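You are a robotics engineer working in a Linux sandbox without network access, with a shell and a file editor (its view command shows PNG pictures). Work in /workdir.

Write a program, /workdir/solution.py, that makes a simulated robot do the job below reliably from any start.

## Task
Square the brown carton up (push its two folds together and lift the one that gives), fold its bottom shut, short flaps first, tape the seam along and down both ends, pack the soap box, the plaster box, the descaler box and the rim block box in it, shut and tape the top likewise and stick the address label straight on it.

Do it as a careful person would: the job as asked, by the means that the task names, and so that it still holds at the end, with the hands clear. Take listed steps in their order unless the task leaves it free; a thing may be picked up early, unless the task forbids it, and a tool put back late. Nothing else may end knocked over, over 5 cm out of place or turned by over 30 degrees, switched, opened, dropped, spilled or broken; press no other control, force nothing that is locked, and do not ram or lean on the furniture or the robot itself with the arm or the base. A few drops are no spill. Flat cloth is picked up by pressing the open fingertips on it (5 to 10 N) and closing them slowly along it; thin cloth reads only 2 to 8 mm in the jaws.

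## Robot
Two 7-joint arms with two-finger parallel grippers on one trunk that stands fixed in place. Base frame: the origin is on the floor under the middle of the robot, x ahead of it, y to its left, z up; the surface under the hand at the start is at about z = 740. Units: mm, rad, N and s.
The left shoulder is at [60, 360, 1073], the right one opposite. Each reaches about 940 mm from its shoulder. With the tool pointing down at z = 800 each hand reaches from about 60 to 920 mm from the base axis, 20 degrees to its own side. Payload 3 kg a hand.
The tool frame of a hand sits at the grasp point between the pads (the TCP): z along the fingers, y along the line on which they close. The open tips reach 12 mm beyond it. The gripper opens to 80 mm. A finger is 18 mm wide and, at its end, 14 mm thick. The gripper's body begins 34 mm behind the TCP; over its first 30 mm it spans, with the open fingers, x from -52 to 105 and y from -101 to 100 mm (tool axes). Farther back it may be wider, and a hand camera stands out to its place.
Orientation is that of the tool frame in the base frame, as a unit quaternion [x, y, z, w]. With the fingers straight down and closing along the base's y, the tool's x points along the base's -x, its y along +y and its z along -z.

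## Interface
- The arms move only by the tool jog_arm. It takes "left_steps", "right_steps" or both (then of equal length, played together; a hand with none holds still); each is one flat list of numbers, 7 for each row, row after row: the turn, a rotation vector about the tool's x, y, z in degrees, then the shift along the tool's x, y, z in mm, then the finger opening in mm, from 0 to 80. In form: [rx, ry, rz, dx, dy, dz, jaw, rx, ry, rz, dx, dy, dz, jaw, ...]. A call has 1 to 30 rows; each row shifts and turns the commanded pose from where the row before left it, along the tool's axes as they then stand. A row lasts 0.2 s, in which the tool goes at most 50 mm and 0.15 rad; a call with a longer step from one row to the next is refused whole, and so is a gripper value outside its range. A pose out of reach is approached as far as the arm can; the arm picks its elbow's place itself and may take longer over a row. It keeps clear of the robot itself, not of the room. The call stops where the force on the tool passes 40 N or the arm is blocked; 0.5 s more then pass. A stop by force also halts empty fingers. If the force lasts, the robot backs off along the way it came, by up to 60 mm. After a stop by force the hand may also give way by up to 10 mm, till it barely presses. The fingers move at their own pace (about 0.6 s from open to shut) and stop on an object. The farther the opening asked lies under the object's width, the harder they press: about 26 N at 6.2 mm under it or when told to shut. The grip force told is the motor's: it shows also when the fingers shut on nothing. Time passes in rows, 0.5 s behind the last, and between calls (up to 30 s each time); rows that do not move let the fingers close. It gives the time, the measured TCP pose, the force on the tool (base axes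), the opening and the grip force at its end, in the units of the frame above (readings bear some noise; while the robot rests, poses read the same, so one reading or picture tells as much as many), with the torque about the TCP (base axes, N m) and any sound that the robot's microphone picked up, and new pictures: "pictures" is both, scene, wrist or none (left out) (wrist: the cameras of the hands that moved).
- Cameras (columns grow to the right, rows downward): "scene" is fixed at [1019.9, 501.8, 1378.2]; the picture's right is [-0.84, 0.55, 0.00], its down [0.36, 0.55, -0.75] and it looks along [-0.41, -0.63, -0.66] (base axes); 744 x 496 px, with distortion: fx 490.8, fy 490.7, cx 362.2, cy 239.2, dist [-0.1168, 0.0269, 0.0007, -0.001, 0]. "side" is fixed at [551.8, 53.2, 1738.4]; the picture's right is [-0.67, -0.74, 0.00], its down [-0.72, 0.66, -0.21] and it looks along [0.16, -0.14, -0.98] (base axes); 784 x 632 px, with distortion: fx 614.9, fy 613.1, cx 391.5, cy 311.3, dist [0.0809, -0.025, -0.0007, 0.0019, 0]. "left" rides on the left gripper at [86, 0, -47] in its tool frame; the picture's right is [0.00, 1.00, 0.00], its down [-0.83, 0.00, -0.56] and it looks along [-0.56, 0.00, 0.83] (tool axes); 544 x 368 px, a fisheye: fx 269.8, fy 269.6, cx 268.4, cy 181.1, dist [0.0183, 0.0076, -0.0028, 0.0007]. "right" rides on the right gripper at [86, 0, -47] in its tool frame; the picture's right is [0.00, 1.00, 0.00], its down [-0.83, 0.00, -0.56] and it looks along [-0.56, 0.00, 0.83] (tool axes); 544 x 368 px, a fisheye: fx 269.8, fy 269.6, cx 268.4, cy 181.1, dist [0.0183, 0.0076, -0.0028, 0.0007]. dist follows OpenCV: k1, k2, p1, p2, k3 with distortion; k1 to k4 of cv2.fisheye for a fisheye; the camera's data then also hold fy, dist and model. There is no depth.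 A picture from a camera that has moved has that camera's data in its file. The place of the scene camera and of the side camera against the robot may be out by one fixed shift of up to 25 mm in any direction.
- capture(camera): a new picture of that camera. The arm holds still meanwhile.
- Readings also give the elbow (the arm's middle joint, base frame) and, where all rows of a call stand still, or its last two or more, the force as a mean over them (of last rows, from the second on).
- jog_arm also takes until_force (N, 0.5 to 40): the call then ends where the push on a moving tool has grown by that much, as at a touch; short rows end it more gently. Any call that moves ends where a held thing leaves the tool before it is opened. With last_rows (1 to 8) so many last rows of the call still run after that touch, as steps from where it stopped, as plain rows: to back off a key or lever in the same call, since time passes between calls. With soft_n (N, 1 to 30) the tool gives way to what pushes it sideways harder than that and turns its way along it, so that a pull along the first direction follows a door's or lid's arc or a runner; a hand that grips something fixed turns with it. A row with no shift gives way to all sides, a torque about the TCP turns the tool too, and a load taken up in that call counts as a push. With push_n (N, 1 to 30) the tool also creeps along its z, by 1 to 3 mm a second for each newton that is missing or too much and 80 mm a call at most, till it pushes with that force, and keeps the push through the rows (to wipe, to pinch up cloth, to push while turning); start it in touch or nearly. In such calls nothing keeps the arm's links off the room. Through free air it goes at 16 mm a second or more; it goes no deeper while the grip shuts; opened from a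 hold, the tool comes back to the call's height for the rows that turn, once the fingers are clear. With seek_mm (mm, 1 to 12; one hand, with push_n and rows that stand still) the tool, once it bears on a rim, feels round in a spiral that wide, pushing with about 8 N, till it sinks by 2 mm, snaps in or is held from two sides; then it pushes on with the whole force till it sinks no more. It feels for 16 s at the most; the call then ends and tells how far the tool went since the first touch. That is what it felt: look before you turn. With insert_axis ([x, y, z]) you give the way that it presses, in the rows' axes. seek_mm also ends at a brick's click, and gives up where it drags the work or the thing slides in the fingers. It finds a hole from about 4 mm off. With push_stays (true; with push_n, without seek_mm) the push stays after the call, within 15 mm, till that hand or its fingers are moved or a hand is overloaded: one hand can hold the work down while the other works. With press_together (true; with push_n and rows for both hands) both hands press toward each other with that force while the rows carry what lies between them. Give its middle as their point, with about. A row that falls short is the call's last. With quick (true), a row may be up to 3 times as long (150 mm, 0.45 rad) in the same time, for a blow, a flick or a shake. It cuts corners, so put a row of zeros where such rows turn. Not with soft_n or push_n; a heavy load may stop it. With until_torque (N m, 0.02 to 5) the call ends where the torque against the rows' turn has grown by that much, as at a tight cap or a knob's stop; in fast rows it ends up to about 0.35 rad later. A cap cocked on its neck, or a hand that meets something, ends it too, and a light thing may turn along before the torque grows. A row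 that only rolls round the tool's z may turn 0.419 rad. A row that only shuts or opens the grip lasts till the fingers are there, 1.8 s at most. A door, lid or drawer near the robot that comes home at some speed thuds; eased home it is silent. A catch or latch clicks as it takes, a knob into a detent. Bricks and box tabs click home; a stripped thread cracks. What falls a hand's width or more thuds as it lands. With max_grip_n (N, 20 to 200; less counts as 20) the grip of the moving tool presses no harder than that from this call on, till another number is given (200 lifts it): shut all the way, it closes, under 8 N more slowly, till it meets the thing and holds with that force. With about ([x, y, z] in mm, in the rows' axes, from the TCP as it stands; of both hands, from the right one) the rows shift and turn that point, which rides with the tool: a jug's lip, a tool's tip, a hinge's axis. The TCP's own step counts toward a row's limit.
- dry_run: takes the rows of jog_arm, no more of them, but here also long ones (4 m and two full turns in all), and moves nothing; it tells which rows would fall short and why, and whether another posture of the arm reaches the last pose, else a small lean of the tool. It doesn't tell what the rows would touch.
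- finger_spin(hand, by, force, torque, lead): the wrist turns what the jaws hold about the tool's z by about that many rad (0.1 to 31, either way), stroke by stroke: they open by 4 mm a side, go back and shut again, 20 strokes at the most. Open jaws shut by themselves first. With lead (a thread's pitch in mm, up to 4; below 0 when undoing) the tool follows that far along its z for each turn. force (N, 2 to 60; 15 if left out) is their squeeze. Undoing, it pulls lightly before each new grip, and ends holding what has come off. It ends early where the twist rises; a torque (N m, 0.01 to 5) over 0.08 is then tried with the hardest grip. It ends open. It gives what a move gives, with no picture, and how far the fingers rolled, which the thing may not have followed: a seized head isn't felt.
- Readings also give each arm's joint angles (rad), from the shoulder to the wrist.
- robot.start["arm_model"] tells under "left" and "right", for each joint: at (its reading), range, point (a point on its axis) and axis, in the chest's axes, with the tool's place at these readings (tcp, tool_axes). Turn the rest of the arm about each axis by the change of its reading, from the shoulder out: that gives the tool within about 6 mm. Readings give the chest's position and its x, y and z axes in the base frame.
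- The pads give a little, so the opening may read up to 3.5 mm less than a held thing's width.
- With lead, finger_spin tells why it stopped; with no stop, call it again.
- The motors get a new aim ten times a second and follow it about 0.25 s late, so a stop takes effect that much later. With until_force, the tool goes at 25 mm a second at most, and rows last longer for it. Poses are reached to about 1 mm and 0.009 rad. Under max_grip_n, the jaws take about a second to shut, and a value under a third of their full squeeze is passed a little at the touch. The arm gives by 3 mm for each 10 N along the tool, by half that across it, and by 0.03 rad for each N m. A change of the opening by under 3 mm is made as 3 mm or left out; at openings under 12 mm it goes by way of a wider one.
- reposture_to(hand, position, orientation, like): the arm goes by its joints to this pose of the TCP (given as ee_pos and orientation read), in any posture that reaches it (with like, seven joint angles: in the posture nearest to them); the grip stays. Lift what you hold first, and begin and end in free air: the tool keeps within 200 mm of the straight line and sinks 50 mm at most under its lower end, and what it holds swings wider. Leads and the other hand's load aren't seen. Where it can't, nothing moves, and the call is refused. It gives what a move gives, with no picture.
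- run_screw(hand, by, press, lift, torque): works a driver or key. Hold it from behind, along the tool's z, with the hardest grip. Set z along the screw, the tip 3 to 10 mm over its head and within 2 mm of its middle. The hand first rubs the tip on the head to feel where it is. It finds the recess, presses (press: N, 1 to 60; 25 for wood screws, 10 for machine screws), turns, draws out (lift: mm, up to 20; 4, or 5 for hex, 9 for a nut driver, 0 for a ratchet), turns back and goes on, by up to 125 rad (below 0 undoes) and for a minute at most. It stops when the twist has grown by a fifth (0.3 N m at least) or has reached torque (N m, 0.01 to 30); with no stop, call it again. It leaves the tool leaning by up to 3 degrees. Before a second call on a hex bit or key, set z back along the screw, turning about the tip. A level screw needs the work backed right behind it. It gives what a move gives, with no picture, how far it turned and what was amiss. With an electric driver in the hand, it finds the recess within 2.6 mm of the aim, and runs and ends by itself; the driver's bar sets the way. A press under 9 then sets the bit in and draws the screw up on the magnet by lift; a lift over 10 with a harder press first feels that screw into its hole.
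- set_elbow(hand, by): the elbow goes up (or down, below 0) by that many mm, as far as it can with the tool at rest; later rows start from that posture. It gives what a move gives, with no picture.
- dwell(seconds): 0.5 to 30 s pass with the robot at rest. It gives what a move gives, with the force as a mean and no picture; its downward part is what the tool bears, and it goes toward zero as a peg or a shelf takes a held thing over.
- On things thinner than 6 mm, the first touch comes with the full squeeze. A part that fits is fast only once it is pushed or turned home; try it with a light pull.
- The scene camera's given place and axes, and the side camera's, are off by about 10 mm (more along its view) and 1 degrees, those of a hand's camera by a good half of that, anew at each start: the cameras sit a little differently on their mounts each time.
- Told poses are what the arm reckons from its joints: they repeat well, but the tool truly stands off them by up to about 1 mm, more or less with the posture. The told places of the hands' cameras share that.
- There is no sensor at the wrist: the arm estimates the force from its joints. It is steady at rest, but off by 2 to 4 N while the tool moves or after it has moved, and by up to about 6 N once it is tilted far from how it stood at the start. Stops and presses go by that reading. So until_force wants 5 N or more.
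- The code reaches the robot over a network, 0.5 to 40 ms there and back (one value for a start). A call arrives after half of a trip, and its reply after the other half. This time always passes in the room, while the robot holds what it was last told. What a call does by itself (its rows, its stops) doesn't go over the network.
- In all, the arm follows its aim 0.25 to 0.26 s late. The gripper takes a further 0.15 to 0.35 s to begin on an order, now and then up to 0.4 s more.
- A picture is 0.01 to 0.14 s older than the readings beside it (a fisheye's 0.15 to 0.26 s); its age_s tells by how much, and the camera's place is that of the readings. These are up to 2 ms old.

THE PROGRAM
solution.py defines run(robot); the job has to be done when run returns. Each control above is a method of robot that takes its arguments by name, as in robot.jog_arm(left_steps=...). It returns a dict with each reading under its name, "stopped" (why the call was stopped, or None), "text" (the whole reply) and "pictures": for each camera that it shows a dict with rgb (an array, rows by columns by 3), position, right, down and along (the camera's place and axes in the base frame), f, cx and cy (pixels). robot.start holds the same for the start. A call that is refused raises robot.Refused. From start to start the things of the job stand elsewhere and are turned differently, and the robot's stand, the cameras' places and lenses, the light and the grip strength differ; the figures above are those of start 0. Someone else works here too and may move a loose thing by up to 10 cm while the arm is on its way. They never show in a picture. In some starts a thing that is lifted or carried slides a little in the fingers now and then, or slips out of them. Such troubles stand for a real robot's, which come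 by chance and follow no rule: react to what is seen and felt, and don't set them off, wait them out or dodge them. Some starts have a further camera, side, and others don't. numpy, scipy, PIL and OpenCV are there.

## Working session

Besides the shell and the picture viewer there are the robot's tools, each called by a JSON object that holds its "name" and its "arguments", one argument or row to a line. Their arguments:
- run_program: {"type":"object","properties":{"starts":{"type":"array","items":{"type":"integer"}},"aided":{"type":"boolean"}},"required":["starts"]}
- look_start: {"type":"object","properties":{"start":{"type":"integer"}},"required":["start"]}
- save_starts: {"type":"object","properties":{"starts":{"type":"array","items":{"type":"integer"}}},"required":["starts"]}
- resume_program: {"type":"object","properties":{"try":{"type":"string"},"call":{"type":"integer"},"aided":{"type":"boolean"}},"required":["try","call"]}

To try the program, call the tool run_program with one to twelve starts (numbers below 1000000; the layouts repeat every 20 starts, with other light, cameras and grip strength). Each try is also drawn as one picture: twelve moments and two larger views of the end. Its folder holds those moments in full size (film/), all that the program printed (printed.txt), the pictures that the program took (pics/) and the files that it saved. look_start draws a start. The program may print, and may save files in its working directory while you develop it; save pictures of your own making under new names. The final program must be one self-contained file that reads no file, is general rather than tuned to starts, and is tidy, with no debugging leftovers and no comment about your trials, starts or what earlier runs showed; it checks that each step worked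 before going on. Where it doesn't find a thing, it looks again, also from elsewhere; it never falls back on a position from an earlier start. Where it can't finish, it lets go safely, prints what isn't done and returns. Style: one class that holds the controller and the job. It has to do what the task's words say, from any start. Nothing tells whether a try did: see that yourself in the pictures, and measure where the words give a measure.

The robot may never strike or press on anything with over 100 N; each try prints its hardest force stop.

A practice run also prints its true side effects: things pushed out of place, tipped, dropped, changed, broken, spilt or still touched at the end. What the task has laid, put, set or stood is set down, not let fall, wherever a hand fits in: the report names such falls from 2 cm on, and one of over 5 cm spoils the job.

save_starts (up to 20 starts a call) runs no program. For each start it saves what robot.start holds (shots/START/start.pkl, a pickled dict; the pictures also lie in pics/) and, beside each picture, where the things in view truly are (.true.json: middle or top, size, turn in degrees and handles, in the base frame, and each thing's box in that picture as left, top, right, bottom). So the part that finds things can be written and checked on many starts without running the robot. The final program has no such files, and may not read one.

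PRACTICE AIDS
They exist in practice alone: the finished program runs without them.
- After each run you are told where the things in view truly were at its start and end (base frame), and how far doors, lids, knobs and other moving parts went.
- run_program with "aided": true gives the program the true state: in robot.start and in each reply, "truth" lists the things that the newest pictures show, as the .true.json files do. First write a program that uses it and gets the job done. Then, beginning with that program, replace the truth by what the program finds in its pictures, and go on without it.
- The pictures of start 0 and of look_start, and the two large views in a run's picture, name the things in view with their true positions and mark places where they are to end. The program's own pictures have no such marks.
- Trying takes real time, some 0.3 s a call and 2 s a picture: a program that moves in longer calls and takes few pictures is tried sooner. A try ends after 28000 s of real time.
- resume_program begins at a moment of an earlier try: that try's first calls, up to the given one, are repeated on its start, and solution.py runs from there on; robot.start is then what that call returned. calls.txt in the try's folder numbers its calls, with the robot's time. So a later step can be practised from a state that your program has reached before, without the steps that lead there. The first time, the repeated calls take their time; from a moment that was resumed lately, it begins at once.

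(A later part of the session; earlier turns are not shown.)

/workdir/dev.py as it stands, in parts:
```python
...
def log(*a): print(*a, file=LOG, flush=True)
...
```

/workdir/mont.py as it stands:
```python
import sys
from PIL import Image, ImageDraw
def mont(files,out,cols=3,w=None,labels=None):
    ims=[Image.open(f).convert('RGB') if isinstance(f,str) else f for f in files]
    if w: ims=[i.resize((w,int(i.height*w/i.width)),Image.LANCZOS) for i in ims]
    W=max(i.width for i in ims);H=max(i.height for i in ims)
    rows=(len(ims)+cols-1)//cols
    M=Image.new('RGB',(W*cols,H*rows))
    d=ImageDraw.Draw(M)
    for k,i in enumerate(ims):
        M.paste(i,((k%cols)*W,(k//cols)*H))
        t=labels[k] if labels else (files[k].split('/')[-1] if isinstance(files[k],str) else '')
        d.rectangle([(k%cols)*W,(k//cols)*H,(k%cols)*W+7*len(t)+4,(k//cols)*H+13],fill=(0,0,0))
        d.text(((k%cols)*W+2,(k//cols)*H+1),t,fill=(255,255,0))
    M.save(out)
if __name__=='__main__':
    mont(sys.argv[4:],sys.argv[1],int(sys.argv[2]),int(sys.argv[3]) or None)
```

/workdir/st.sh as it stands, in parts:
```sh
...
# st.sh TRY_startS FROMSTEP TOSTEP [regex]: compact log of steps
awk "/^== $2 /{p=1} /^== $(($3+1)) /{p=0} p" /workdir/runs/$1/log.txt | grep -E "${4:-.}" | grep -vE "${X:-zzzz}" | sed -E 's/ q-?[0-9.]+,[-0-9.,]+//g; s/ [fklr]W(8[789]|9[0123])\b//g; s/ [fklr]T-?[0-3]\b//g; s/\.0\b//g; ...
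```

```bash
cd /workdir && sed -n 60,290p src/f_tape.py
```

```text
        (position, axes, _), (offset, turn) = self.pose('right'), self.gun_hold
        return (position + axes @ (offset + turn @ ROLLER) - self.place()[0]) @ rot(Z, self.carton[2])

    def roll(self, *path, step=4):
        """Take the roller through these places, and tell what was heard meanwhile."""
        self.heard = []
        self.move(right=[self.rolling(*point) for point in path], step=step, turn=3 if step < 10 else 5)
        return ' '.join(self.heard)

    def measure_gun(self):
        """Hold the gun over the seam and see from the near end how it lies in the fingers."""
        def held(p):
            axes = tool_axes @ turn @ from_rotvec(np.radians(p[3:]))
            return position + axes @ (turn.T @ offset + p[:3]), axes

        centre, along, left = self.place()
        self.roll((100, 110, 80, -130), (140, 95, 80), step=25)
        self.move((centre - 110 * along + 190 * Z, rot(left, -50) @ frame(-Z, -along), 80))
        views = self.look('left')
        (position, tool_axes, _), (offset, turn) = self.pose('right'), self.gun_hold
        found, share = fit(lambda p: gun_parts(*held(p)), np.zeros(6), (12, 1, 6, 1, 7, 2), views, GUN_COLOUR)
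        if share < 0.5:
            raise RuntimeError('the tape gun is not in the hand as it should be')
        origin, axes = held(found)
        self.gun_hold = tool_axes.T @ (origin - position), tool_axes.T @ axes
        gun_truth(self)
        return views

    def bear_down(self, idle):
        """Press the left fingers on the flaps until these are shut and the carton cannot slide."""
        for _ in range(3):
            position, axes, _ = self.pose('left')
            high = (position + axes @ vec(9, 0, TIP))[2] - self.rim - 2.2
            force = self.force('left')[2] - idle
            deeper = max(1.3 * high, (22 - force) / 2)
            if deeper < 1 or force > 27:
                return
            self.move(moved(self.aim['left'], -min(deeper, 6) * Z), step=3)

    def hold_flaps(self, views):
        """Press both long flaps shut with a left finger on each, and so drag the carton in reach of the gun."""
        def pose(shift, up, jaw, lean=15):
            centre, along, left = self.place()
            return touching(centre - 70 * along + shift * left + up * Z, rot(left, -lean) @ frame(-Z, -along), jaw, 9)

        self.move(pose(0, 130, 80))
        self.trim('left')
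        self.locate(views + self.look('left'), 12, (12, 0, 12, 0))
        idle = self.force('left')[2]
        self.move([pose(*point) for point in riding_flaps(WIDTH / 2, self.carton[[4, 6]], -3)], step=8)
        self.bear_down(idle)
        self.carton[4:] = 90
        way = self.misplacement()[0]
        way = way * (abs(way) > 12) * self.place()[1]
        self.move(moved(self.aim['left'], way), step=3)
        self.carton[:2] += way[:2] / 2
        self.locate(self.look('left'), 8 + norm(way) / 2, (3, 0, 3, 0), 0.3)
        position, axes, jaw = self.aim['left']
        tips, tilted = position + axes @ vec(9, 0, TIP), rot(axes[:, 1], -15) @ axes
        self.move(touching(tips, tilted, jaw, 9), turn=3)

    def start_tape(self):
        """Dab the tape's end on the far wall, briskly because the gun slowly gives way in the fingers."""
        self.roll((160, 60, 90), (160, -46, 100), step=25)
        self.trim('right')
        self.roll((150, -46, 98), step=10)
        for z in (-46, -37, -26, -8):
            for depth in (117, 111):
                if 'rip' in self.roll(*[(x, z, 98) for x in (150, 150, depth, depth, depth, 150)], step=45):
                    break

    def end_tape(self):
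        """Dab the tape down the near wall, ever deeper as the carton may give way, and tilt the blade into it."""
        self.roll((-135, 25, 40), (-156, 25, 34), (-156, -9, 27), step=10)
        for x, z in ((-129, -9), (-125, -20), (-121, -30), (-117, -39), (-113, -46)):
            self.roll((-146, z, 27), step=10)
            if 'snap' in self.roll((x, z, 27), (x, z, 27), (-140, z, 27)) and z < -30:
                break
        self.roll((-140, -42, 27), (-112, -42, 27))
        for tilt in (35, 45, 55):
            if 'snap' in self.roll((-112, -42, tilt)):
                break
        self.roll((-160, -40, 50), (-190, -20, 55), step=8)

    def feel_top(self, x, tilt):
        """Let the roller down on the seam, and allow for how far the gun has crept out of the fingers."""
        self.roll((150, 45, 90), (x, 45, tilt), step=10)
        idle = self.force('right')[2]
        self.move(right=self.rolling(x, 0, tilt), step=2, until_force=8)
        self.wait('right', 2)
        pressing = self.force('right')[2] - idle
        creep = self.pose('right')[0][2] + pressing / 2.5 - self.rolling(x, BOARD + 12, tilt)[0][2]
        self.note('creep', creep, pressing)
        offset, turn = self.gun_hold
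        self.gun_hold = offset + creep * turn[:, 0], turn

    def tape_seam(self):
        """Lay tape up the far end, along the seam and down the near end, and cut it."""
        def holder(x, y, up):
            return touching(centre + x * along + y * left + up * Z, rot(along, -45) @ frame(-Z, left), 80, 9)

        self.hold_flaps(self.measure_gun())
        centre, along, left = self.place()
        self.start_tape()
        self.feel_top(107, 80)
        self.roll((107, 9, 80), (-5, 8, 80), step=6)

        # The flaps are held by tape now, so the left hand makes way and only keeps the carton still.
        self.move(moved(self.aim['left'], 25 * Z), step=5)
        self.move([moved(self.aim['left'], 35 * Z - 40 * along + 30 * left),
                   (centre - 120 * along + 170 * left + 90 * Z, rot(along, -30) @ frame(-Z, left - along), 80),
                   holder(-30, 80, 45), holder(-30, 48, 15)])
        self.trim('left')
        idle = self.force('left')[2]
        self.move(holder(-30, 48, -5), step=3)
        self.bear_down(idle)
        self.roll((-60, 4, 62), (-112, -2, 46), (-124, 0, 44), step=6)
        self.end_tape()
        self.taped = True
        self.move(moved(self.aim['left'], 80 * Z))
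        gun_truth(self)

    def return_gun(self):
        place, (x, side, _) = self.gun_place, self.roller()
        if side > -150:
            self.roll((1.05 * x, 95, 75, side - 30), (np.clip(x, -120, 100), 110, 80, -200), step=25)
        self.move(right=[(vec(690, -520, self.table + 310), *self.over_gun(place, 0)[1:]),
                         self.over_gun(place, 100), self.over_gun(place, 25)], step=25, turn=5)
        self.move(right=self.over_gun(place, 0), step=4)
        self.wait('right', 3, 44)
        self.gun_place = None
        self.move(right=self.over_gun(place, 150, 44), step=25)
        self.rest(*HANDS)

    def bare_length(self, views):
        """How much of the tape's way, along the seam and down both ends, has the hue of the card beside it."""
        centre, along, left = self.place()
        ways = [(end * along, centre + end * (LENGTH / 2 + BOARD) * along - np.outer(range(12, 48, 2), Z))
                for end in (1, -1)] + [(Z, centre + BOARD * Z + np.outer(range(-108, 109, 2), along))]
        across = np.outer((-14, -10, -6, 6, 10, 14, -52, -46, -40, 40, 46, 52), left)
        bare = 0
        for normal, points in ways:
            contrast = np.zeros(len(points))
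            for view in views:
                pixels = project(view, points[:, None] + across)
                hues = lookup(view.colours, pixels)[..., :2]
                change = np.linalg.norm(np.median(hues[:, :6], axis=1) - np.median(hues[:, 6:], axis=1), axis=1)
                shown = lookup(view.free, pixels).all(axis=1) & ((view.origin - points) @ normal > 0)
                contrast = np.maximum(contrast, shown * change)
            self.note('contrast', 100 * contrast[::1 if len(points) < 30 else 8])
            bare += 2 * int((contrast < 0.07).sum())
        return bare

    def check_tape(self):
        centre, along, left = self.place()
        self.move((centre - 150 * along + 20 * left + 90 * Z, rot(left, -10) @ frame(-Z, -along), 80))
        views = self.look('left')
        self.rest('left')
        self.move(right=[(centre + 60 * along - 200 * left + 150 * Z, frame(-Z, -left), 80),
                         (centre + 130 * along - 90 * left + 110 * Z, rot(along, 10) @ frame(-Z, along - left), 80)])
        views += self.look('right')
        self.move(right=(centre + 60 * along - 200 * left + 150 * Z, frame(-Z, -left), 80))
        self.rest('right')
        self.locate(views, 15, (0, 0, 0, 0))
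        self.taped = self.bare_length(views) <= 4
        if not self.taped:
            raise RuntimeError('the tape does not cover the seam and both ends')

    def tape(self):
        if not self.taped:
            self.straighten()
            self.take_gun()
            self.tape_seam()
            self.return_gun()
        self.check_tape()

    def tidy_gun(self):
        """Put the tape gun back in its place if it slipped from the fingers on its way there."""
        if self.gun_place is not None:
            self.take_gun()
            self.return_gun()

    # ------------------------------------------------------------ turning the carton over

    def quarter_turn(self, start, heading, end, last_heading, leans):
        """Take the carton between the hands at start, tip it away from the robot and set it down at end."""
        def clamp(point, axes, depth):
            along, left, _ = axes.T
            return [touching(point + side * (88.5 - depth) * left,
                             frame(sin(lean) * along - side * cos(lean) * left, -along), 50, 9 if lean else 0)
                    for side, lean in zip((1, -1), leans)]

        def carried(part):
            point = start + part * (end - start)
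            point[2] = self.table + 16 + (vec(start[2], end[2]) - self.table) @ (cos(90 * part), sin(90 * part))
            return clamp(point, rot(Z, heading + part * (last_heading - heading)) @ rot(Y, 90 * part), 5)

        first, last = rot(Z, heading), rot(Z, last_heading) @ rot(Y, 90)
        if self.aim['left'][1][2, 2] < -0.9:
            self.move_both([clamp(start + 120 * Z, first, -70), clamp(start + 20 * Z, first, -30)], step=25)
        self.move(*clamp(start, first, -12), step=25)
        self.trim(*HANDS)
        self.move(*clamp(start, first, 5), step=3)
        self.note('clamp', (self.force('left') - self.force('right')) @ first[:, 1])
        if (self.force('left') - self.force('right')) @ first[:, 1] < 8:
            raise RuntimeError('the carton is not between the hands')
        self.move_both([carried(part) for part in np.linspace(0, 1, 10)], step=20, turn=6)
        self.move(*clamp(end, last, 5), step=4)
        self.move(*clamp(end, last, -25), step=6)

    def turn_over(self):
        """Stand the carton on its taped bottom, by two quarter turns."""
        centre, along, _ = self.place()
        table = self.table
        self.quarter_turn(vec(*centre[:2], table + 143) - 50 * along, self.carton[2], vec(645, -165, table + 173.5), 0,
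                          (20, 0))
        goal, heading = vec(636, -146, table + 85), -19
        self.quarter_turn(vec(606.5, -165, table + 150), 0, goal + 26.5 * rot(Z, heading) @ X, heading, (20, 10))
        out = rot(Z, heading) @ Y
        self.move(moved(self.aim['left'], 35 * out + 180 * Z), moved(self.aim['right'], -35 * out + 180 * Z))
        self.rim, self.lower_flaps = table + HEIGHT + 1, 90
        self.carton = vec(*goal[:2], heading, 90, 0, 0, 0, 0)
        self.rest(*HANDS)
        self.review()
        if self.carton[4:].max() > 25:
            raise RuntimeError('the carton does not stand open')
```

```bash
cd /workdir && cat > solution.py <<'E'
def run(robot):
    print(robot.start['text'])
E
python3 mont.py v/m.png 3 520 runs/095_start200/pics/271_left.png runs/095_start200/pics/279_left.png runs/095_start200/pics/281_left.png runs/095_start200/pics/283_left.png runs/095_start200/pics/301_left.png runs/095_start200/pics/304_left.png
```

```text
(no output)
```

View /workdir/v/m.png

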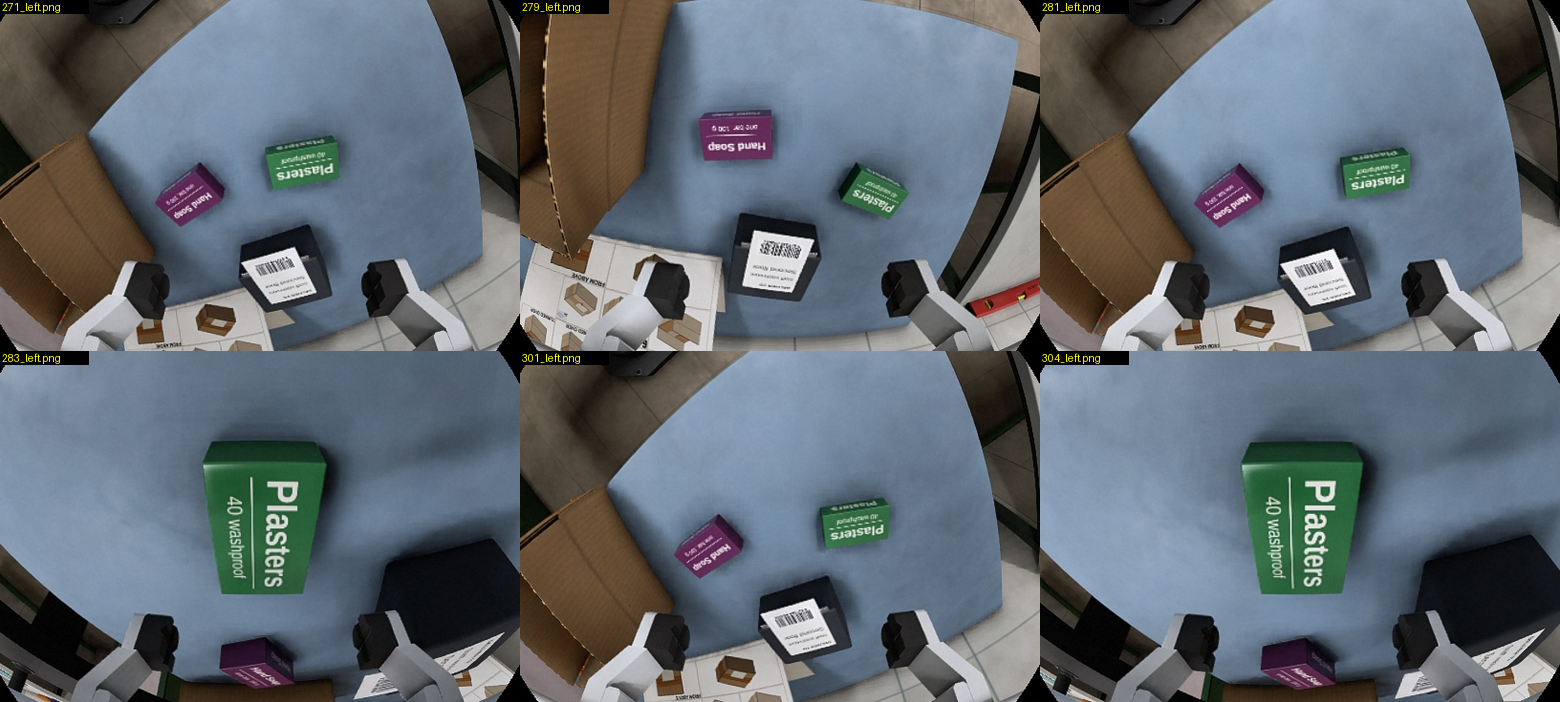

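{"name": "resume_program", "arguments": {
  "try": "095_start200",
  "call": 245
}}

```text
start 200: the program ran to its end; ended at 515 s after 0 calls; force stops 1, the hardest at 70 N; side effects: plaster box was let fall 2 cm into its place; picture: runs/097_start200/film.png
truly, at the start (base frame, mm): brown carton middle [680.0, -180.0, 742.0], turned -81.0 degrees; soap box middle [728.0, 57.0, 755.0], turned -89.0 degrees; brown carton inside top [636.0, -187.0, 828.0], turned -81.0 degrees; plaster box middle [777.0, 214.0, 753.0], turned -114.0 degrees; descaler box middle [619.0, 26.0, 757.0], turned -101.0 degrees; rim block box middle [644.0, 204.0, 756.0], turned -86.0 degrees; address label middle [892.0, 103.0, 815.0], turned -102.0 degrees; brown carton front bottom flap middle [588.0, -195.0, 742.0], turned to 0.0 degrees (shut 90.0, open 0.0); brown carton left bottom flap middle [586.0, -160.0, 749.0], turned to 0.0 degrees (shut 90.0, open 0.0); brown carton back bottom flap middle [614.0, -363.0, 752.0], turned to 0.0 degrees (shut 90.0, open 0.0); brown carton left wall middle [675.0, -146.0, 749.0], turned to 2.0 degrees (shut 90.0, open 0.0); brown carton back wall middle [707.0, -348.0, 752.0], turned to 178.0 degrees (shut 90.0, open 0.0); brown carton left top flap middle [763.0, -131.0, 749.0], turned to 0.0 degrees (shut 90.0, open 0.0); brown carton front top flap middle [773.0, -166.0, 742.0], turned to 0.0 degrees (shut 90.0, open 0.0); brown carton back top flap middle [800.0, -333.0, 752.0], turned to 0.0 degrees (shut 90.0, open 0.0); label feeder middle [917.0, 97.0, 777.0], turned -102.0 degrees
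truly, at the end (base frame, mm): brown carton middle [670.0, -55.0, 792.0], turned -19.0 degrees; soap box middle [728.0, 57.0, 755.0], turned -89.0 degrees; brown carton inside top [642.0, -137.0, 748.0], turned -19.0 degrees; plaster box middle [815.0, 244.0, 753.0], turned -115.0 degrees; descaler box middle [635.0, -164.0, 761.0], turned -108.0 degrees; rim block box middle [713.0, -190.0, 763.0], turned -109.0 degrees; address label middle [892.0, 103.0, 815.0], turned -102.0 degrees; label feeder middle [917.0, 97.0, 777.0], turned -102.0 degrees; brown carton back top flap middle [620.0, -221.0, 886.0], turned to 0.5 degrees (shut 90.0, open 0.0); brown carton back wall middle [620.0, -221.0, 792.0], turned to 92.2 degrees (shut 90.0, open 0.0); brown carton front top flap middle [670.0, -54.0, 886.0], turned to -1.5 degrees (shut 90.0, open 0.0); brown carton right top flap middle [760.0, -177.0, 882.0], turned to 1.2 degrees (shut 90.0, open 0.0); brown carton left top flap middle [530.0, -99.0, 882.0], turned to 0.0 degrees (shut 90.0, open 0.0); brown carton back bottom flap middle [634.0, -180.0, 742.0], turned to 90.2 degrees (shut 90.0, open 0.0); brown carton front bottom flap middle [656.0, -96.0, 742.0], turned to 90.2 degrees (shut 90.0, open 0.0); brown carton left wall middle [530.0, -99.0, 792.0], turned to 87.8 degrees (shut 90.0, open 0.0)
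truly, parts that move: brown carton front bottom flap turns from 90 (shut) to 0 (open) degrees: 0 at the start, -0.2 to 90.3 on the way, 90.2 at the end; brown carton left bottom flap turns from 90 (shut) to 0 (open) degrees: 0 at the start, 0 to 125.9 on the way, 89.9 at the end; brown carton back bottom flap turns from 90 (shut) to 0 (open) degrees: 0 at the start, -0.8 to 90.3 on the way, 90.2 at the end; brown carton left wall turns from 90 (shut) to 0 (open) degrees: 2 at the start, 2 to 126.4 on the way, 87.8 at the end; brown carton back wall turns from 90 (shut) to 0 (open) degrees: 178 at the start, 53.6 to 178 on the way, 92.2 at the end; brown carton left top flap turns from 90 (shut) to 0 (open) degrees: 0 at the start, 0 to 0 on the way, 0 at the end; brown carton front top flap turns from 90 (shut) to 0 (open) degrees: 0 at the start, -1.5 to 2.1 on the way, -1.5 at the end; brown carton back top flap turns from 90 (shut) to 0 (open) degrees: 0 at the start, -1.3 to 2.5 on the way, 0.5 at the end
clock: 515.1
left_ee_pos: [814.3, 244.5, 849.3]
left_orientation: [0.84, 0.541, -0.03, 0.019]
left_ft_force: [-1.1, 2.0, 0.7]
left_torque: [-0.02, -0.04, -0.02]
left_gripper_width: 31.3
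left_finger_force: 0.1
left_joint angles: [-0.07, 1.0, 0.33, 1.134, -0.237, 1.066, -1.763]
left_elbow: [369.1, 354.9, 1177.9]
right_ee_pos: [560.3, -400.1, 1039.8]
right_orientation: [-0.382, 0.924, -0.003, 0.0]
right_ft_force: [0.1, 0.0, -2.1]
right_torque: [-0.08, 0.12, -0.07]
right_gripper_width: 79.9
right_finger_force: 0.2
right_joint angles: [-0.281, -0.103, 0.199, 2.274, 0.019, 0.967, -0.878]
right_elbow: [110.1, -358.0, 1396.1]
left joints allow a turn about the tool's z of: [2.094, -4.189]
chest position: [0.1, 0.3, 1073.1]
chest axes: [[1.0, 0.0, 0.0001], [0.0, 1.0, 0.0], [-0.0001, 0.0, 1.0]]
stops so far: 1, the hardest at 70 N
stopped in row 4 (left hand): the held thing left the tool; the commanded pose is now the measured one
```

```bash
cd /workdir && grep -H "passed its limit" runs/0[6-9]*/log.txt | sed -E 's/ TR .*//; s/\(the readings.*\|([lr] )/|\1/; s/runs\///; s/\/log.txt//; s/stopped in //' | cut -c1-170 | tail -30; grep -E "shut:|take_gun" runs/096_start200/log.txt | sed -E 's/ TR .*//' | cut -c1-150 | head -20; sed -n 95,112p runs/095_start200/calls.txt | awk '{printf "%s:%.1f ", $1, $2-p; p=$2}'
```

```text
064_start7:[71] 131s bend:808 STOP:row 16 (left hand): the force on the tool passed its limit at 46 N |l 581,-104,1017 F-1,4,8 w80 q-0.4,0.9,1.1,1.8,0.8,0.8,-2.1
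064_start7:FAILED row 16 (left hand): the force on the tool passed its limit at 46 N (the readings are from after the stop); the commanded pose is now the measured one
071_start7:[205] 410s take_box:1159 STOP:row 1 (left hand): the force on the tool passed its limit at 45 N |l 668,30,769 F-1,0,0 w47 q0.2,0.9,0.3,1.6,-0.3,0.7,-0.8
071_start7:  NOTE TROUBLE row 1 (left hand): the force on the tool passed its limit at 45 N (the readings are from after the stop); the commanded pose is now the measured
071_start7:[209] 429s return_gun:1001 STOP:row 6 (right hand): the force on the tool passed its limit at 40 N |r 745,-613,800 F0,1,6 w4 q-0.5,0.8,0.1,1.6,0.2,0.4,-0.7
071_start7:FAILED row 6 (right hand): the force on the tool passed its limit at 40 N (the readings are from after the stop); the commanded pose is now the measured one
077_start2:[242] 501s drag_box:1200 STOP:row 14 (left hand): the force on the tool passed its limit at 65 N |l 782,162,823 F-4,-1,4 w24 q0.2,0.8,0.1,1.5,-0.3,0.5,-1.1
077_start2:  NOTE TROUBLE row 14 (left hand): the force on the tool passed its limit at 65 N (the readings are from after the stop); the commanded pose is now the measure
077_start2:[252] 520s drag_box:1202 STOP:row 4 (left hand): the force on the tool passed its limit at 46 N |l 788,162,824 F-1,-0,6 w3 q0.1,0.9,0.2,1.5,-0.4,0.5,-1.0
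077_start2:  NOTE TROUBLE row 4 (left hand): the force on the tool passed its limit at 46 N (the readings are from after the stop); the commanded pose is now the measured
091_start100:[36] 66s square_up:762 STOP:row 3 (right hand): the force on the tool passed its limit at 40 N |r 660,-483,753 F0,0,-1 w50 q-0.3,0.7,0.1,1.9,-0.4,0.5,-1.5
091_start100:  NOTE TROUBLE row 3 (right hand): the force on the tool passed its limit at 40 N (the readings are from after the stop); the commanded pose is now the measu
096_start203:[280] 600s lower:1393 STOP:row 5 (left hand): the force on the tool passed its limit at 41 N |l 632,-174,868 F2,1,-1 w54 q0.7,1.0,0.2,1.0,-0.2,1.1,-1.1
[92] 200s take_gun:1007 |r 742,-608,840 F-0,0,-2 w60 q-0.6,0.8,0.3,1.7,-0.1,0.5,-0.5
[93] 200s take_gun:1009 |r 742,-608,840 F-0,0,-2 w60 q-0.6,0.8,0.3,1.7,-0.1,0.5,-0.5
  FIT21 take_gun:1009 red or orange 703.3,-615.7,10.2 q0.73 from 701,-616,10 red tape gun=784,-586,769/10.0 
[94] 202s take_gun:1012 |r 744,-608,765 F-0,0,-1 w44 q-0.6,0.9,0.3,1.6,-0.1,0.4,-0.5
[95] 204s shut:605 |r 744,-608,765 F-0,1,-1 w28 q-0.6,0.9,0.3,1.6,-0.1,0.4,-0.5
[96] 206s shut:606 |r 743,-608,765 F-1,0,-1 w22 q-0.6,0.9,0.3,1.6,-0.1,0.4,-0.5
[97] 208s take_gun:1017 |r 743,-609,915 F-1,-1,-6 w22 q-0.7,0.6,0.3,1.7,-0.1,0.6,-0.5
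[98] 211s take_gun:1018 |r 690,-520,1009 F0,-0,-6 w22 q-0.7,0.3,0.4,2.0,-0.0,0.7,-0.4
[185] 407s shut:605 |l 644,204,766 F-1,2,1 w55 q0.1,0.7,0.1,2.0,-0.0,0.5,-1.3
[186] 409s shut:606 |l 644,204,766 F-1,2,1 w49 q0.1,0.7,0.1,2.0,-0.0,0.5,-1.3
[212] 460s shut:605 |l 620,26,769 F-1,2,0 w54 q0.4,0.8,0.2,1.8,-0.1,0.6,-1.2
[213] 462s shut:606 |l 620,26,769 F-0,2,1 w47 q0.4,0.8,0.2,1.8,-0.1,0.6,-1.2
[242] 519s shut:605 |l 813,245,760 F-2,1,1 w57 q0.0,1.1,0.2,1.1,-0.1,0.9,-1.9
[243] 521s shut:606 |l 813,245,760 F-2,1,1 w51 q0.0,1.1,0.2,1.1,-0.1,0.9,-1.9
[272] 578s shut:605 |l 701,78,764 F-2,1,1 w59 q0.3,0.9,0.1,1.6,0.0,0.7,-1.2
[273] 580s shut:606 |l 701,78,765 F-2,2,1 w54 q0.3,0.9,0.1,1.6,0.0,0.7,-1.2
[342] 756s take_gun:1007 |r 743,-608,842 F-2,-0,-2 w60 q-0.5,0.7,0.2,1.7,0.1,0.5,-0.6
[343] 756s take_gun:1009 |r 743,-608,842 F-2,-0,-2 w60 q-0.5,0.7,0.2,1.7,0.1,0.5,-0.6
  FIT105 take_gun:1009 red or orange 704.5,-614.4,10.8 q0.71 from 701,-615,11 red tape gun=783,-584,769/11.0 
[344] 758s take_gun:1012 |r 743,-607,767 F-1,0,-1 w44 q-0.5,0.9,0.2,1.6,0.1,0.4,-0.7
95:198.2 96:1.6 97:1.7 98:2.5 99:2.5 100:6.5 101:1.1 102:2.1 103:0.7 104:1.6 105:0.7 106:6.4 107:1.0 108:0.7 109:0.7 110:0.7 111:1.6 112:2.3 
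```

```bash
cd /workdir && cat > al.py <<'E'
import sys,re,difflib
def D(t):
    T=[float(l.split()[1]) for l in open(f'/workdir/runs/{t}/calls.txt')]; return [b-a for a,b in zip([0]+T,T)]
a,b=D(sys.argv[1]),D(sys.argv[2]); N={int(m[1]):m[2] for m in re.finditer(r'^\[(\d+)\] \d+s (\S+)',open(f'/workdir/runs/{sys.argv[2]}/log.txt').read(),re.M)}
import numpy as np
n,m=len(a),len(b); C=np.zeros((n+1,m+1)); C[:,0]=np.arange(n+1)*1.2; C[0]=np.arange(m+1)*1.2
for i in range(n):
    for j in range(m): C[i+1,j+1]=min(C[i,j]+min(2,abs(a[i]-b[j])),C[i,j+1]+1.2,C[i+1,j]+1.2)
i,j=n,m; out=[]
while i and j:
    if abs(C[i,j]-C[i-1,j-1]-min(2,abs(a[i-1]-b[j-1])))<1e-9: out.append((i,j)); i-=1; j-=1
    elif abs(C[i,j]-C[i-1,j]-1.2)<1e-9: out.append((i,None)); i-=1
    else: out.append((None,j)); j-=1
lo,hi=int(sys.argv[3]),int(sys.argv[4]); last=0
for i,j in out[::-1]:
    last=i or last
    if lo<=last<=hi and (len(sys.argv)>5 or i is None or j is None or abs(a[i-1]-b[j-1])>0.35): print(i,i and round(a[i-1],1),'|',j,j and round(b[j-1],1),N.get(j,''))
E
python3 al.py 095_start200 096_start200 1 246
```

```text
14 2.7 | 14 3.2 rest:634
15 1.3 | 15 2.0 find_flat:677
16 0.7 | 16 1.5 find_flat:678
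28 1.3 | 28 2.1 find_flat:677
29 0.7 | 29 1.4 find_flat:678
52 2.1 | 52 1.5 square_up:820
53 4.0 | 53 3.3 fold_short_flaps:894
57 1.7 | 57 2.1 fold_short_flaps:901
61 3.0 | 61 3.7 fold_long_flaps:940
63 0.7 | 63 1.5 fold_long_flaps:944
82 1.7 | 82 2.5 fold_long_flaps:965
84 1.6 | None None 
85 1.3 | None None 
86 2.1 | 84 2.7 review:842
88 7.0 | 86 6.5 rest:634
None None | 87 1.2 rest:637
113 1.0 | 112 1.7 roll:1035
115 1.7 | 114 2.5 roll:1035
118 2.4 | 117 1.9 roll:1035
120 4.5 | 119 3.8 feel_top:1117
124 5.1 | 123 4.3 tape_seam:1138
148 3.1 | 147 2.4 return_gun:1155
150 1.5 | 149 2.6 return_gun:1158
152 4.5 | 151 3.7 rest:634
None None | 152 1.7 rest:637
177 1.9 | 177 1.1 look_round:1278
178 1.5 | 178 0.7 look_round:1279
181 3.1 | 181 4.2 take_box:1352
197 3.2 | 197 4.0 pack_at_end:1429
203 1.0 | 203 1.8 put_in:1402
204 4.3 | 204 3.6 look_round:1278
205 1.4 | 205 0.7 look_round:1279
208 3.5 | 208 4.4 take_box:1352
213 0.8 | None None 
230 4.4 | 229 4.9 stroke:622
236 0.8 | None None 
237 1.5 | None None 
238 0.7 | None None 
239 3.8 | None None 
241 1.4 | None None 
242 1.7 | None None 
243 1.7 | None None 
244 2.1 | None None 
246 3.3 | None None 
```

```bash
cd /workdir && cat > solution.py <<'E'
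def show(r):
    print(r['clock'], r['left_ee_pos'], r['left_ft_force'], r['left_gripper_width'], r['left_finger_force'], r['stopped'], [l for l in r['text'].split('\n') if l.startswith(('stops','heard','the '))])
def run(robot):
    show(robot.start)
    show(robot.jog_arm(left_steps=[0,0,0,0,0,0,0]*5, until_force=40))
    show(robot.jog_arm(left_steps=[0,0,0,0,0,0,0]*5))
E
```

```text
(no output)
```

{"name": "resume_program", "arguments": {
  "try": "095_start200",
  "call": 212
}}

```text
start 200: the program ran to its end; ended at 457 s after 2 calls; force stops 1, the hardest at 70 N; side effects: supplies descaler is still touched; picture: runs/098_start200/film.png
truly, at the start (base frame, mm): brown carton middle [680.0, -180.0, 742.0], turned -81.0 degrees; soap box middle [728.0, 57.0, 755.0], turned -89.0 degrees; brown carton inside top [636.0, -187.0, 828.0], turned -81.0 degrees; plaster box middle [777.0, 214.0, 753.0], turned -114.0 degrees; descaler box middle [619.0, 26.0, 757.0], turned -101.0 degrees; rim block box middle [644.0, 204.0, 756.0], turned -86.0 degrees; address label middle [892.0, 103.0, 815.0], turned -102.0 degrees; brown carton front bottom flap middle [588.0, -195.0, 742.0], turned to 0.0 degrees (shut 90.0, open 0.0); brown carton left bottom flap middle [586.0, -160.0, 749.0], turned to 0.0 degrees (shut 90.0, open 0.0); brown carton back bottom flap middle [614.0, -363.0, 752.0], turned to 0.0 degrees (shut 90.0, open 0.0); brown carton left wall middle [675.0, -146.0, 749.0], turned to 2.0 degrees (shut 90.0, open 0.0); brown carton back wall middle [707.0, -348.0, 752.0], turned to 178.0 degrees (shut 90.0, open 0.0); brown carton left top flap middle [763.0, -131.0, 749.0], turned to 0.0 degrees (shut 90.0, open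 0.0); brown carton front top flap middle [773.0, -166.0, 742.0], turned to 0.0 degrees (shut 90.0, open 0.0); brown carton back top flap middle [800.0, -333.0, 752.0], turned to 0.0 degrees (shut 90.0, open 0.0); label feeder middle [917.0, 97.0, 777.0], turned -102.0 degrees
truly, at the end (base frame, mm): brown carton middle [669.0, -57.0, 792.0], turned -18.0 degrees; soap box middle [728.0, 57.0, 755.0], turned -89.0 degrees; brown carton inside top [641.0, -140.0, 748.0], turned -18.0 degrees; plaster box middle [777.0, 214.0, 753.0], turned -114.0 degrees; descaler box middle [620.0, 26.0, 757.0], turned -101.0 degrees; rim block box middle [713.0, -192.0, 763.0], turned -108.0 degrees; address label middle [892.0, 103.0, 815.0], turned -102.0 degrees; brown carton front bottom flap middle [655.0, -98.0, 742.0], turned to 90.2 degrees (shut 90.0, open 0.0); brown carton left bottom flap middle [570.0, -115.0, 746.0], turned to 89.9 degrees (shut 90.0, open 0.0); brown carton front top flap middle [669.0, -56.0, 886.0], turned to -1.5 degrees (shut 90.0, open 0.0); brown carton left wall middle [529.0, -103.0, 792.0], turned to 87.8 degrees (shut 90.0, open 0.0); brown carton left top flap middle [529.0, -103.0, 882.0], turned to 0.0 degrees (shut 90.0, open 0.0); brown carton back bottom flap middle [634.0, -183.0, 742.0], turned to 90.2 degrees (shut 90.0, open 0.0); brown carton back top flap middle [620.0, -224.0, 886.0], turned to 0.5 degrees (shut 90.0, open 0.0); brown carton back wall middle [620.0, -224.0, 792.0], turned to 92.2 degrees (shut 90.0, open 0.0); brown carton right top flap middle [759.0, -178.0, 882.0], turned to 1.2 degrees (shut 90.0, open 0.0)
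truly, parts that move: brown carton front bottom flap turns from 90 (shut) to 0 (open) degrees: 0 at the start, -0.2 to 90.3 on the way, 90.2 at the end; brown carton left bottom flap turns from 90 (shut) to 0 (open) degrees: 0 at the start, 0 to 125.9 on the way, 89.9 at the end; brown carton back bottom flap turns from 90 (shut) to 0 (open) degrees: 0 at the start, -0.8 to 90.3 on the way, 90.2 at the end; brown carton left wall turns from 90 (shut) to 0 (open) degrees: 2 at the start, 2 to 126.4 on the way, 87.8 at the end; brown carton back wall turns from 90 (shut) to 0 (open) degrees: 178 at the start, 53.6 to 178 on the way, 92.2 at the end; brown carton left top flap turns from 90 (shut) to 0 (open) degrees: 0 at the start, 0 to 0 on the way, 0 at the end; brown carton front top flap turns from 90 (shut) to 0 (open) degrees: 0 at the start, -1.5 to 2.1 on the way, -1.5 at the end; brown carton back top flap turns from 90 (shut) to 0 (open) degrees: 0 at the start, -1.3 to 2.5 on the way, 0.5 at the end
454.2 [620.3, 25.3, 768.7] [-1.7, 3.0, 0.5] 52.7 0.0 None []
455.0 [620.1, 25.3, 768.4] [-1.0, 1.4, 0.6] 48.1 1.8 stopped in row 1 (left hand): the force on the tool passed its limit at 70 N (the readings are from after the stop); the commanded pose is now the measured one ['stops so far: 1, the hardest at 70 N']
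456.9 [620.2, 25.3, 768.4] [-0.9, 1.4, 1.4] 47.5 17.4 None ['stops so far: 1, the hardest at 70 N']
```

```bash
cd /workdir && cat > solution.py <<'E'
import numpy as np, re
def run(robot):
    rng=np.random.default_rng(1); at=np.zeros(2)
    def rows(j,n,**k): return robot.jog_arm(left_steps=[0,0,0,0,0,0,j]*n, **k)
    def peak(r):
        m=re.search(r'limit at (\d+)',r['stopped'] or ''); return int(m[1]) if m else 0
    r=rows(41,5,until_force=40); print('first 41:',peak(r),r['left_gripper_width'],r['left_finger_force'])
    for name,pre,aim,grip in (('53>0 g20',53,0,20),('53>41 g20',53,41,20),('53>45 g20',53,45,20),('68>0 g20',68,0,20),('53>0 g200',53,0,200)):
        out=[]
        for i in range(40):
            rows(68,3)
            new=rng.uniform(-1.5,1.5,2); d=new-at; at=new
            robot.jog_arm(left_steps=[0,0,d[0],0,d[1],0,68]+[0,0,0,0,0,0,pre]*3,max_grip_n=grip)
            r=rows(aim,5,until_force=40); out.append(peak(r))
        print(name,[p for p in out if p],r['left_gripper_width'],r['left_finger_force'],r['left_ee_pos'])
E
```

```text
(no output)
```

{"name": "resume_program", "arguments": {
  "try": "095_start200",
  "call": 212
}}

```text
start 200: the program ran to its end; ended at 1533 s after 601 calls; force stops 3, the hardest at 70 N; side effects: supplies descaler is still touched; picture: runs/099_start200/film.png
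truly, at the start (base frame, mm): brown carton middle [680.0, -180.0, 742.0], turned -81.0 degrees; soap box middle [728.0, 57.0, 755.0], turned -89.0 degrees; brown carton inside top [636.0, -187.0, 828.0], turned -81.0 degrees; plaster box middle [777.0, 214.0, 753.0], turned -114.0 degrees; descaler box middle [619.0, 26.0, 757.0], turned -101.0 degrees; rim block box middle [644.0, 204.0, 756.0], turned -86.0 degrees; address label middle [892.0, 103.0, 815.0], turned -102.0 degrees; brown carton front bottom flap middle [588.0, -195.0, 742.0], turned to 0.0 degrees (shut 90.0, open 0.0); brown carton left bottom flap middle [586.0, -160.0, 749.0], turned to 0.0 degrees (shut 90.0, open 0.0); brown carton back bottom flap middle [614.0, -363.0, 752.0], turned to 0.0 degrees (shut 90.0, open 0.0); brown carton left wall middle [675.0, -146.0, 749.0], turned to 2.0 degrees (shut 90.0, open 0.0); brown carton back wall middle [707.0, -348.0, 752.0], turned to 178.0 degrees (shut 90.0, open 0.0); brown carton left top flap middle [763.0, -131.0, 749.0], turned to 0.0 degrees (shut 90.0, open 0.0); brown carton front top flap middle [773.0, -166.0, 742.0], turned to 0.0 degrees (shut 90.0, open 0.0); brown carton back top flap middle [800.0, -333.0, 752.0], turned to 0.0 degrees (shut 90.0, open 0.0); label feeder middle [917.0, 97.0, 777.0], turned -102.0 degrees
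truly, at the end (base frame, mm): brown carton middle [669.0, -57.0, 792.0], turned -18.0 degrees; soap box middle [728.0, 57.0, 755.0], turned -89.0 degrees; brown carton inside top [641.0, -140.0, 748.0], turned -18.0 degrees; plaster box middle [777.0, 214.0, 753.0], turned -114.0 degrees; descaler box middle [629.0, 72.0, 757.0], turned -100.0 degrees; rim block box middle [713.0, -192.0, 763.0], turned -108.0 degrees; address label middle [892.0, 103.0, 815.0], turned -102.0 degrees; brown carton front bottom flap middle [655.0, -98.0, 742.0], turned to 90.2 degrees (shut 90.0, open 0.0); brown carton front top flap middle [669.0, -56.0, 886.0], turned to -1.5 degrees (shut 90.0, open 0.0); brown carton left bottom flap middle [570.0, -115.0, 746.0], turned to 89.9 degrees (shut 90.0, open 0.0); brown carton left wall middle [529.0, -103.0, 792.0], turned to 87.8 degrees (shut 90.0, open 0.0); brown carton left top flap middle [529.0, -103.0, 882.0], turned to 0.0 degrees (shut 90.0, open 0.0); brown carton back bottom flap middle [634.0, -183.0, 742.0], turned to 90.2 degrees (shut 90.0, open 0.0); brown carton right bottom flap middle [719.0, -167.0, 746.0], turned to 89.9 degrees (shut 90.0, open 0.0); brown carton back top flap middle [620.0, -224.0, 886.0], turned to 0.5 degrees (shut 90.0, open 0.0); brown carton right wall middle [760.0, -179.0, 792.0], turned to 87.8 degrees (shut 90.0, open 0.0)
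truly, parts that move: brown carton front bottom flap turns from 90 (shut) to 0 (open) degrees: 0 at the start, 0 to 90.2 on the way, 90.2 at the end; brown carton left bottom flap turns from 90 (shut) to 0 (open) degrees: 0 at the start, 0 to 89.9 on the way, 89.9 at the end; brown carton back bottom flap turns from 90 (shut) to 0 (open) degrees: 0 at the start, 0 to 90.2 on the way, 90.2 at the end; brown carton left wall turns from 90 (shut) to 0 (open) degrees: 2 at the start, 2 to 87.8 on the way, 87.8 at the end; brown carton back wall turns from 90 (shut) to 0 (open) degrees: 178 at the start, 178 to 178 on the way, 178 at the end; brown carton left top flap turns from 90 (shut) to 0 (open) degrees: 0 at the start, 0 to 0 on the way, 0 at the end; brown carton front top flap turns from 90 (shut) to 0 (open) degrees: 0 at the start, -1.5 to 0 on the way, -1.5 at the end; brown carton back top flap turns from 90 (shut) to 0 (open) degrees: 0 at the start, 0 to 0.5 on the way, 0.5 at the end
first 41: 70 48.1 1.8
53>0 g20 [40] 47.5 18.5 [621.8, 24.6, 769.2]
53>41 g20 [40] 47.2 18.2 [622.1, 24.9, 769.9]
53>45 g20 [] 47.5 11.3 [620.2, 25.1, 769.8]
68>0 g20 [] 47.5 17.9 [619.6, 25.3, 769.7]
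53>0 g200 [] 46.2 38.7 [620.8, 25.1, 769.5]
```

```bash
cd /workdir && cat > solution.py <<'E'
import numpy as np, re
def run(robot):
    def rows(j,n,**k): return robot.jog_arm(left_steps=[0,0,0,0,0,0,j]*n, **k)
    def peak(r):
        m=re.search(r'limit at (\d+)',r['stopped'] or ''); return int(m[1]) if m else 0
    for aim in (47,0):
        r=rows(aim,5,until_force=40); print('first',aim,peak(r),r['left_gripper_width'],r['left_finger_force'])
    rng=np.random.default_rng(1); at=np.zeros(2)
    for name,pre,aims,grip in (('53>0',53,(0,),20),('53>47>0',53,(47,0),20)):
        out=[]
        for i in range(120):
            new=rng.uniform(-2.5,2.5,2); d=new-at; at=new
            robot.jog_arm(left_steps=[0,0,0,0,0,0,68]*3+[0,0,d[0],0.23,d[1],0,68]+[0,0,0,0,0,0,pre]*3,max_grip_n=grip)
            for aim in aims:
                r=rows(aim,4,until_force=40); out.append((aim,peak(r)))
        print(name,[p for p in out if p[1]],r['left_gripper_width'],r['left_finger_force'],r['left_ee_pos'])
E
```

```text
(no output)
```

{"name": "resume_program", "arguments": {
  "try": "095_start200",
  "call": 212
}}

```text
start 200: the program ran to its end; ended at 2018 s after 602 calls; force stops 2, the hardest at 70 N; side effects: none; picture: runs/100_start200/film.png
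truly, at the start (base frame, mm): brown carton middle [680.0, -180.0, 742.0], turned -81.0 degrees; soap box middle [728.0, 57.0, 755.0], turned -89.0 degrees; brown carton inside top [636.0, -187.0, 828.0], turned -81.0 degrees; plaster box middle [777.0, 214.0, 753.0], turned -114.0 degrees; descaler box middle [619.0, 26.0, 757.0], turned -101.0 degrees; rim block box middle [644.0, 204.0, 756.0], turned -86.0 degrees; address label middle [892.0, 103.0, 815.0], turned -102.0 degrees; brown carton front bottom flap middle [588.0, -195.0, 742.0], turned to 0.0 degrees (shut 90.0, open 0.0); brown carton left bottom flap middle [586.0, -160.0, 749.0], turned to 0.0 degrees (shut 90.0, open 0.0); brown carton back bottom flap middle [614.0, -363.0, 752.0], turned to 0.0 degrees (shut 90.0, open 0.0); brown carton left wall middle [675.0, -146.0, 749.0], turned to 2.0 degrees (shut 90.0, open 0.0); brown carton back wall middle [707.0, -348.0, 752.0], turned to 178.0 degrees (shut 90.0, open 0.0); brown carton left top flap middle [763.0, -131.0, 749.0], turned to 0.0 degrees (shut 90.0, open 0.0); brown carton front top flap middle [773.0, -166.0, 742.0], turned to 0.0 degrees (shut 90.0, open 0.0); brown carton back top flap middle [800.0, -333.0, 752.0], turned to 0.0 degrees (shut 90.0, open 0.0); label feeder middle [917.0, 97.0, 777.0], turned -102.0 degrees
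truly, at the end (base frame, mm): brown carton middle [661.0, -67.0, 792.0], turned -14.0 degrees; soap box middle [728.0, 57.0, 755.0], turned -89.0 degrees; brown carton inside top [640.0, -152.0, 748.0], turned -14.0 degrees; plaster box middle [777.0, 214.0, 753.0], turned -114.0 degrees; descaler box middle [606.0, -3.0, 757.0], turned -80.0 degrees; rim block box middle [714.0, -199.0, 763.0], turned -105.0 degrees; address label middle [892.0, 103.0, 815.0], turned -102.0 degrees; brown carton front bottom flap middle [651.0, -109.0, 742.0], turned to 90.2 degrees (shut 90.0, open 0.0); brown carton front top flap middle [662.0, -66.0, 886.0], turned to -1.4 degrees (shut 90.0, open 0.0); brown carton left bottom flap middle [567.0, -132.0, 746.0], turned to 89.9 degrees (shut 90.0, open 0.0); brown carton left wall middle [525.0, -123.0, 792.0], turned to 87.8 degrees (shut 90.0, open 0.0); brown carton back top flap middle [625.0, -237.0, 886.0], turned to 0.5 degrees (shut 90.0, open 0.0); brown carton left top flap middle [525.0, -123.0, 882.0], turned to 0.0 degrees (shut 90.0, open 0.0); brown carton right bottom flap middle [719.0, -173.0, 746.0], turned to 89.9 degrees (shut 90.0, open 0.0); brown carton back bottom flap middle [635.0, -195.0, 742.0], turned to 90.2 degrees (shut 90.0, open 0.0); brown carton right wall middle [761.0, -182.0, 792.0], turned to 87.8 degrees (shut 90.0, open 0.0)
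truly, parts that move: brown carton front bottom flap turns from 90 (shut) to 0 (open) degrees: 0 at the start, 0 to 90.2 on the way, 90.2 at the end; brown carton left bottom flap turns from 90 (shut) to 0 (open) degrees: 0 at the start, 0 to 89.9 on the way, 89.9 at the end; brown carton back bottom flap turns from 90 (shut) to 0 (open) degrees: 0 at the start, 0 to 90.2 on the way, 90.2 at the end; brown carton left wall turns from 90 (shut) to 0 (open) degrees: 2 at the start, 2 to 87.8 on the way, 87.8 at the end; brown carton back wall turns from 90 (shut) to 0 (open) degrees: 178 at the start, 178 to 178 on the way, 178 at the end; brown carton left top flap turns from 90 (shut) to 0 (open) degrees: 0 at the start, 0 to 0 on the way, 0 at the end; brown carton front top flap turns from 90 (shut) to 0 (open) degrees: 0 at the start, -1.5 to 0 on the way, -1.4 at the end; brown carton back top flap turns from 90 (shut) to 0 (open) degrees: 0 at the start, 0 to 0.5 on the way, 0.5 at the end
first 47 70 47.8 4.9
first 0 0 47.5 18.3
53>0 [(0, 40)] 48.1 17.2 [622.4, 48.7, 767.4]
53>47>0 [] 0.0 0.0 [629.3, 72.8, 765.6]
```

```bash
cd /workdir && cat > solution.py <<'E'
import numpy as np, re
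def run(robot):
    def rows(j,n,**k): return robot.jog_arm(left_steps=[0,0,0,0,0,0,j]*n, **k)
    def peak(r):
        m=re.search(r'limit at (\d+)',r['stopped'] or ''); return int(m[1]) if m else 0
    for aim in (53,49.5,0):
        r=rows(aim,5,until_force=40); print('first',aim,peak(r),r['left_gripper_width'],r['left_finger_force'],r['left_ft_force'])
E
```

```text
(no output)
```

{"name": "resume_program", "arguments": {
  "try": "095_start200",
  "call": 212
}}

```text
start 200: the program ran to its end; ended at 459 s after 3 calls; force stops 0; side effects: supplies descaler is still touched; picture: runs/101_start200/film.png
truly, at the start (base frame, mm): brown carton middle [680.0, -180.0, 742.0], turned -81.0 degrees; soap box middle [728.0, 57.0, 755.0], turned -89.0 degrees; brown carton inside top [636.0, -187.0, 828.0], turned -81.0 degrees; plaster box middle [777.0, 214.0, 753.0], turned -114.0 degrees; descaler box middle [619.0, 26.0, 757.0], turned -101.0 degrees; rim block box middle [644.0, 204.0, 756.0], turned -86.0 degrees; address label middle [892.0, 103.0, 815.0], turned -102.0 degrees; brown carton front bottom flap middle [588.0, -195.0, 742.0], turned to 0.0 degrees (shut 90.0, open 0.0); brown carton left bottom flap middle [586.0, -160.0, 749.0], turned to 0.0 degrees (shut 90.0, open 0.0); brown carton back bottom flap middle [614.0, -363.0, 752.0], turned to 0.0 degrees (shut 90.0, open 0.0); brown carton left wall middle [675.0, -146.0, 749.0], turned to 2.0 degrees (shut 90.0, open 0.0); brown carton back wall middle [707.0, -348.0, 752.0], turned to 178.0 degrees (shut 90.0, open 0.0); brown carton left top flap middle [763.0, -131.0, 749.0], turned to 0.0 degrees (shut 90.0, open 0.0); brown carton front top flap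 middle [773.0, -166.0, 742.0], turned to 0.0 degrees (shut 90.0, open 0.0); brown carton back top flap middle [800.0, -333.0, 752.0], turned to 0.0 degrees (shut 90.0, open 0.0); label feeder middle [917.0, 97.0, 777.0], turned -102.0 degrees
truly, at the end (base frame, mm): brown carton middle [669.0, -57.0, 792.0], turned -18.0 degrees; soap box middle [728.0, 57.0, 755.0], turned -89.0 degrees; brown carton inside top [641.0, -140.0, 748.0], turned -18.0 degrees; plaster box middle [777.0, 214.0, 753.0], turned -114.0 degrees; descaler box middle [620.0, 26.0, 757.0], turned -101.0 degrees; rim block box middle [713.0, -192.0, 763.0], turned -108.0 degrees; address label middle [892.0, 103.0, 815.0], turned -102.0 degrees; brown carton front bottom flap middle [655.0, -98.0, 742.0], turned to 90.2 degrees (shut 90.0, open 0.0); brown carton left bottom flap middle [570.0, -115.0, 746.0], turned to 89.9 degrees (shut 90.0, open 0.0); brown carton front top flap middle [669.0, -56.0, 886.0], turned to -1.5 degrees (shut 90.0, open 0.0); brown carton left wall middle [529.0, -103.0, 792.0], turned to 87.8 degrees (shut 90.0, open 0.0); brown carton left top flap middle [529.0, -103.0, 882.0], turned to 0.0 degrees (shut 90.0, open 0.0); brown carton back bottom flap middle [634.0, -183.0, 742.0], turned to 90.2 degrees (shut 90.0, open 0.0); brown carton right bottom flap middle [719.0, -167.0, 746.0], turned to 89.9 degrees (shut 90.0, open 0.0); brown carton back top flap middle [620.0, -224.0, 886.0], turned to 0.5 degrees (shut 90.0, open 0.0); brown carton right wall middle [760.0, -179.0, 792.0], turned to 87.8 degrees (shut 90.0, open 0.0)
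truly, parts that move: brown carton front bottom flap turns from 90 (shut) to 0 (open) degrees: 0 at the start, 0 to 90.2 on the way, 90.2 at the end; brown carton left bottom flap turns from 90 (shut) to 0 (open) degrees: 0 at the start, 0 to 89.9 on the way, 89.9 at the end; brown carton back bottom flap turns from 90 (shut) to 0 (open) degrees: 0 at the start, 0 to 90.2 on the way, 90.2 at the end; brown carton left wall turns from 90 (shut) to 0 (open) degrees: 2 at the start, 2 to 87.8 on the way, 87.8 at the end; brown carton back wall turns from 90 (shut) to 0 (open) degrees: 178 at the start, 178 to 178 on the way, 178 at the end; brown carton left top flap turns from 90 (shut) to 0 (open) degrees: 0 at the start, 0 to 0 on the way, 0 at the end; brown carton front top flap turns from 90 (shut) to 0 (open) degrees: 0 at the start, -1.5 to 0 on the way, -1.5 at the end; brown carton back top flap turns from 90 (shut) to 0 (open) degrees: 0 at the start, 0 to 0.5 on the way, 0.5 at the end
first 53 0 52.7 0.1 [-1.8, 3.1, 0.5]
first 49.5 0 49.7 0.1 [-1.5, 3.4, 1.1]
first 0 0 47.2 18.3 [-1.3, 2.8, 1.0]
```

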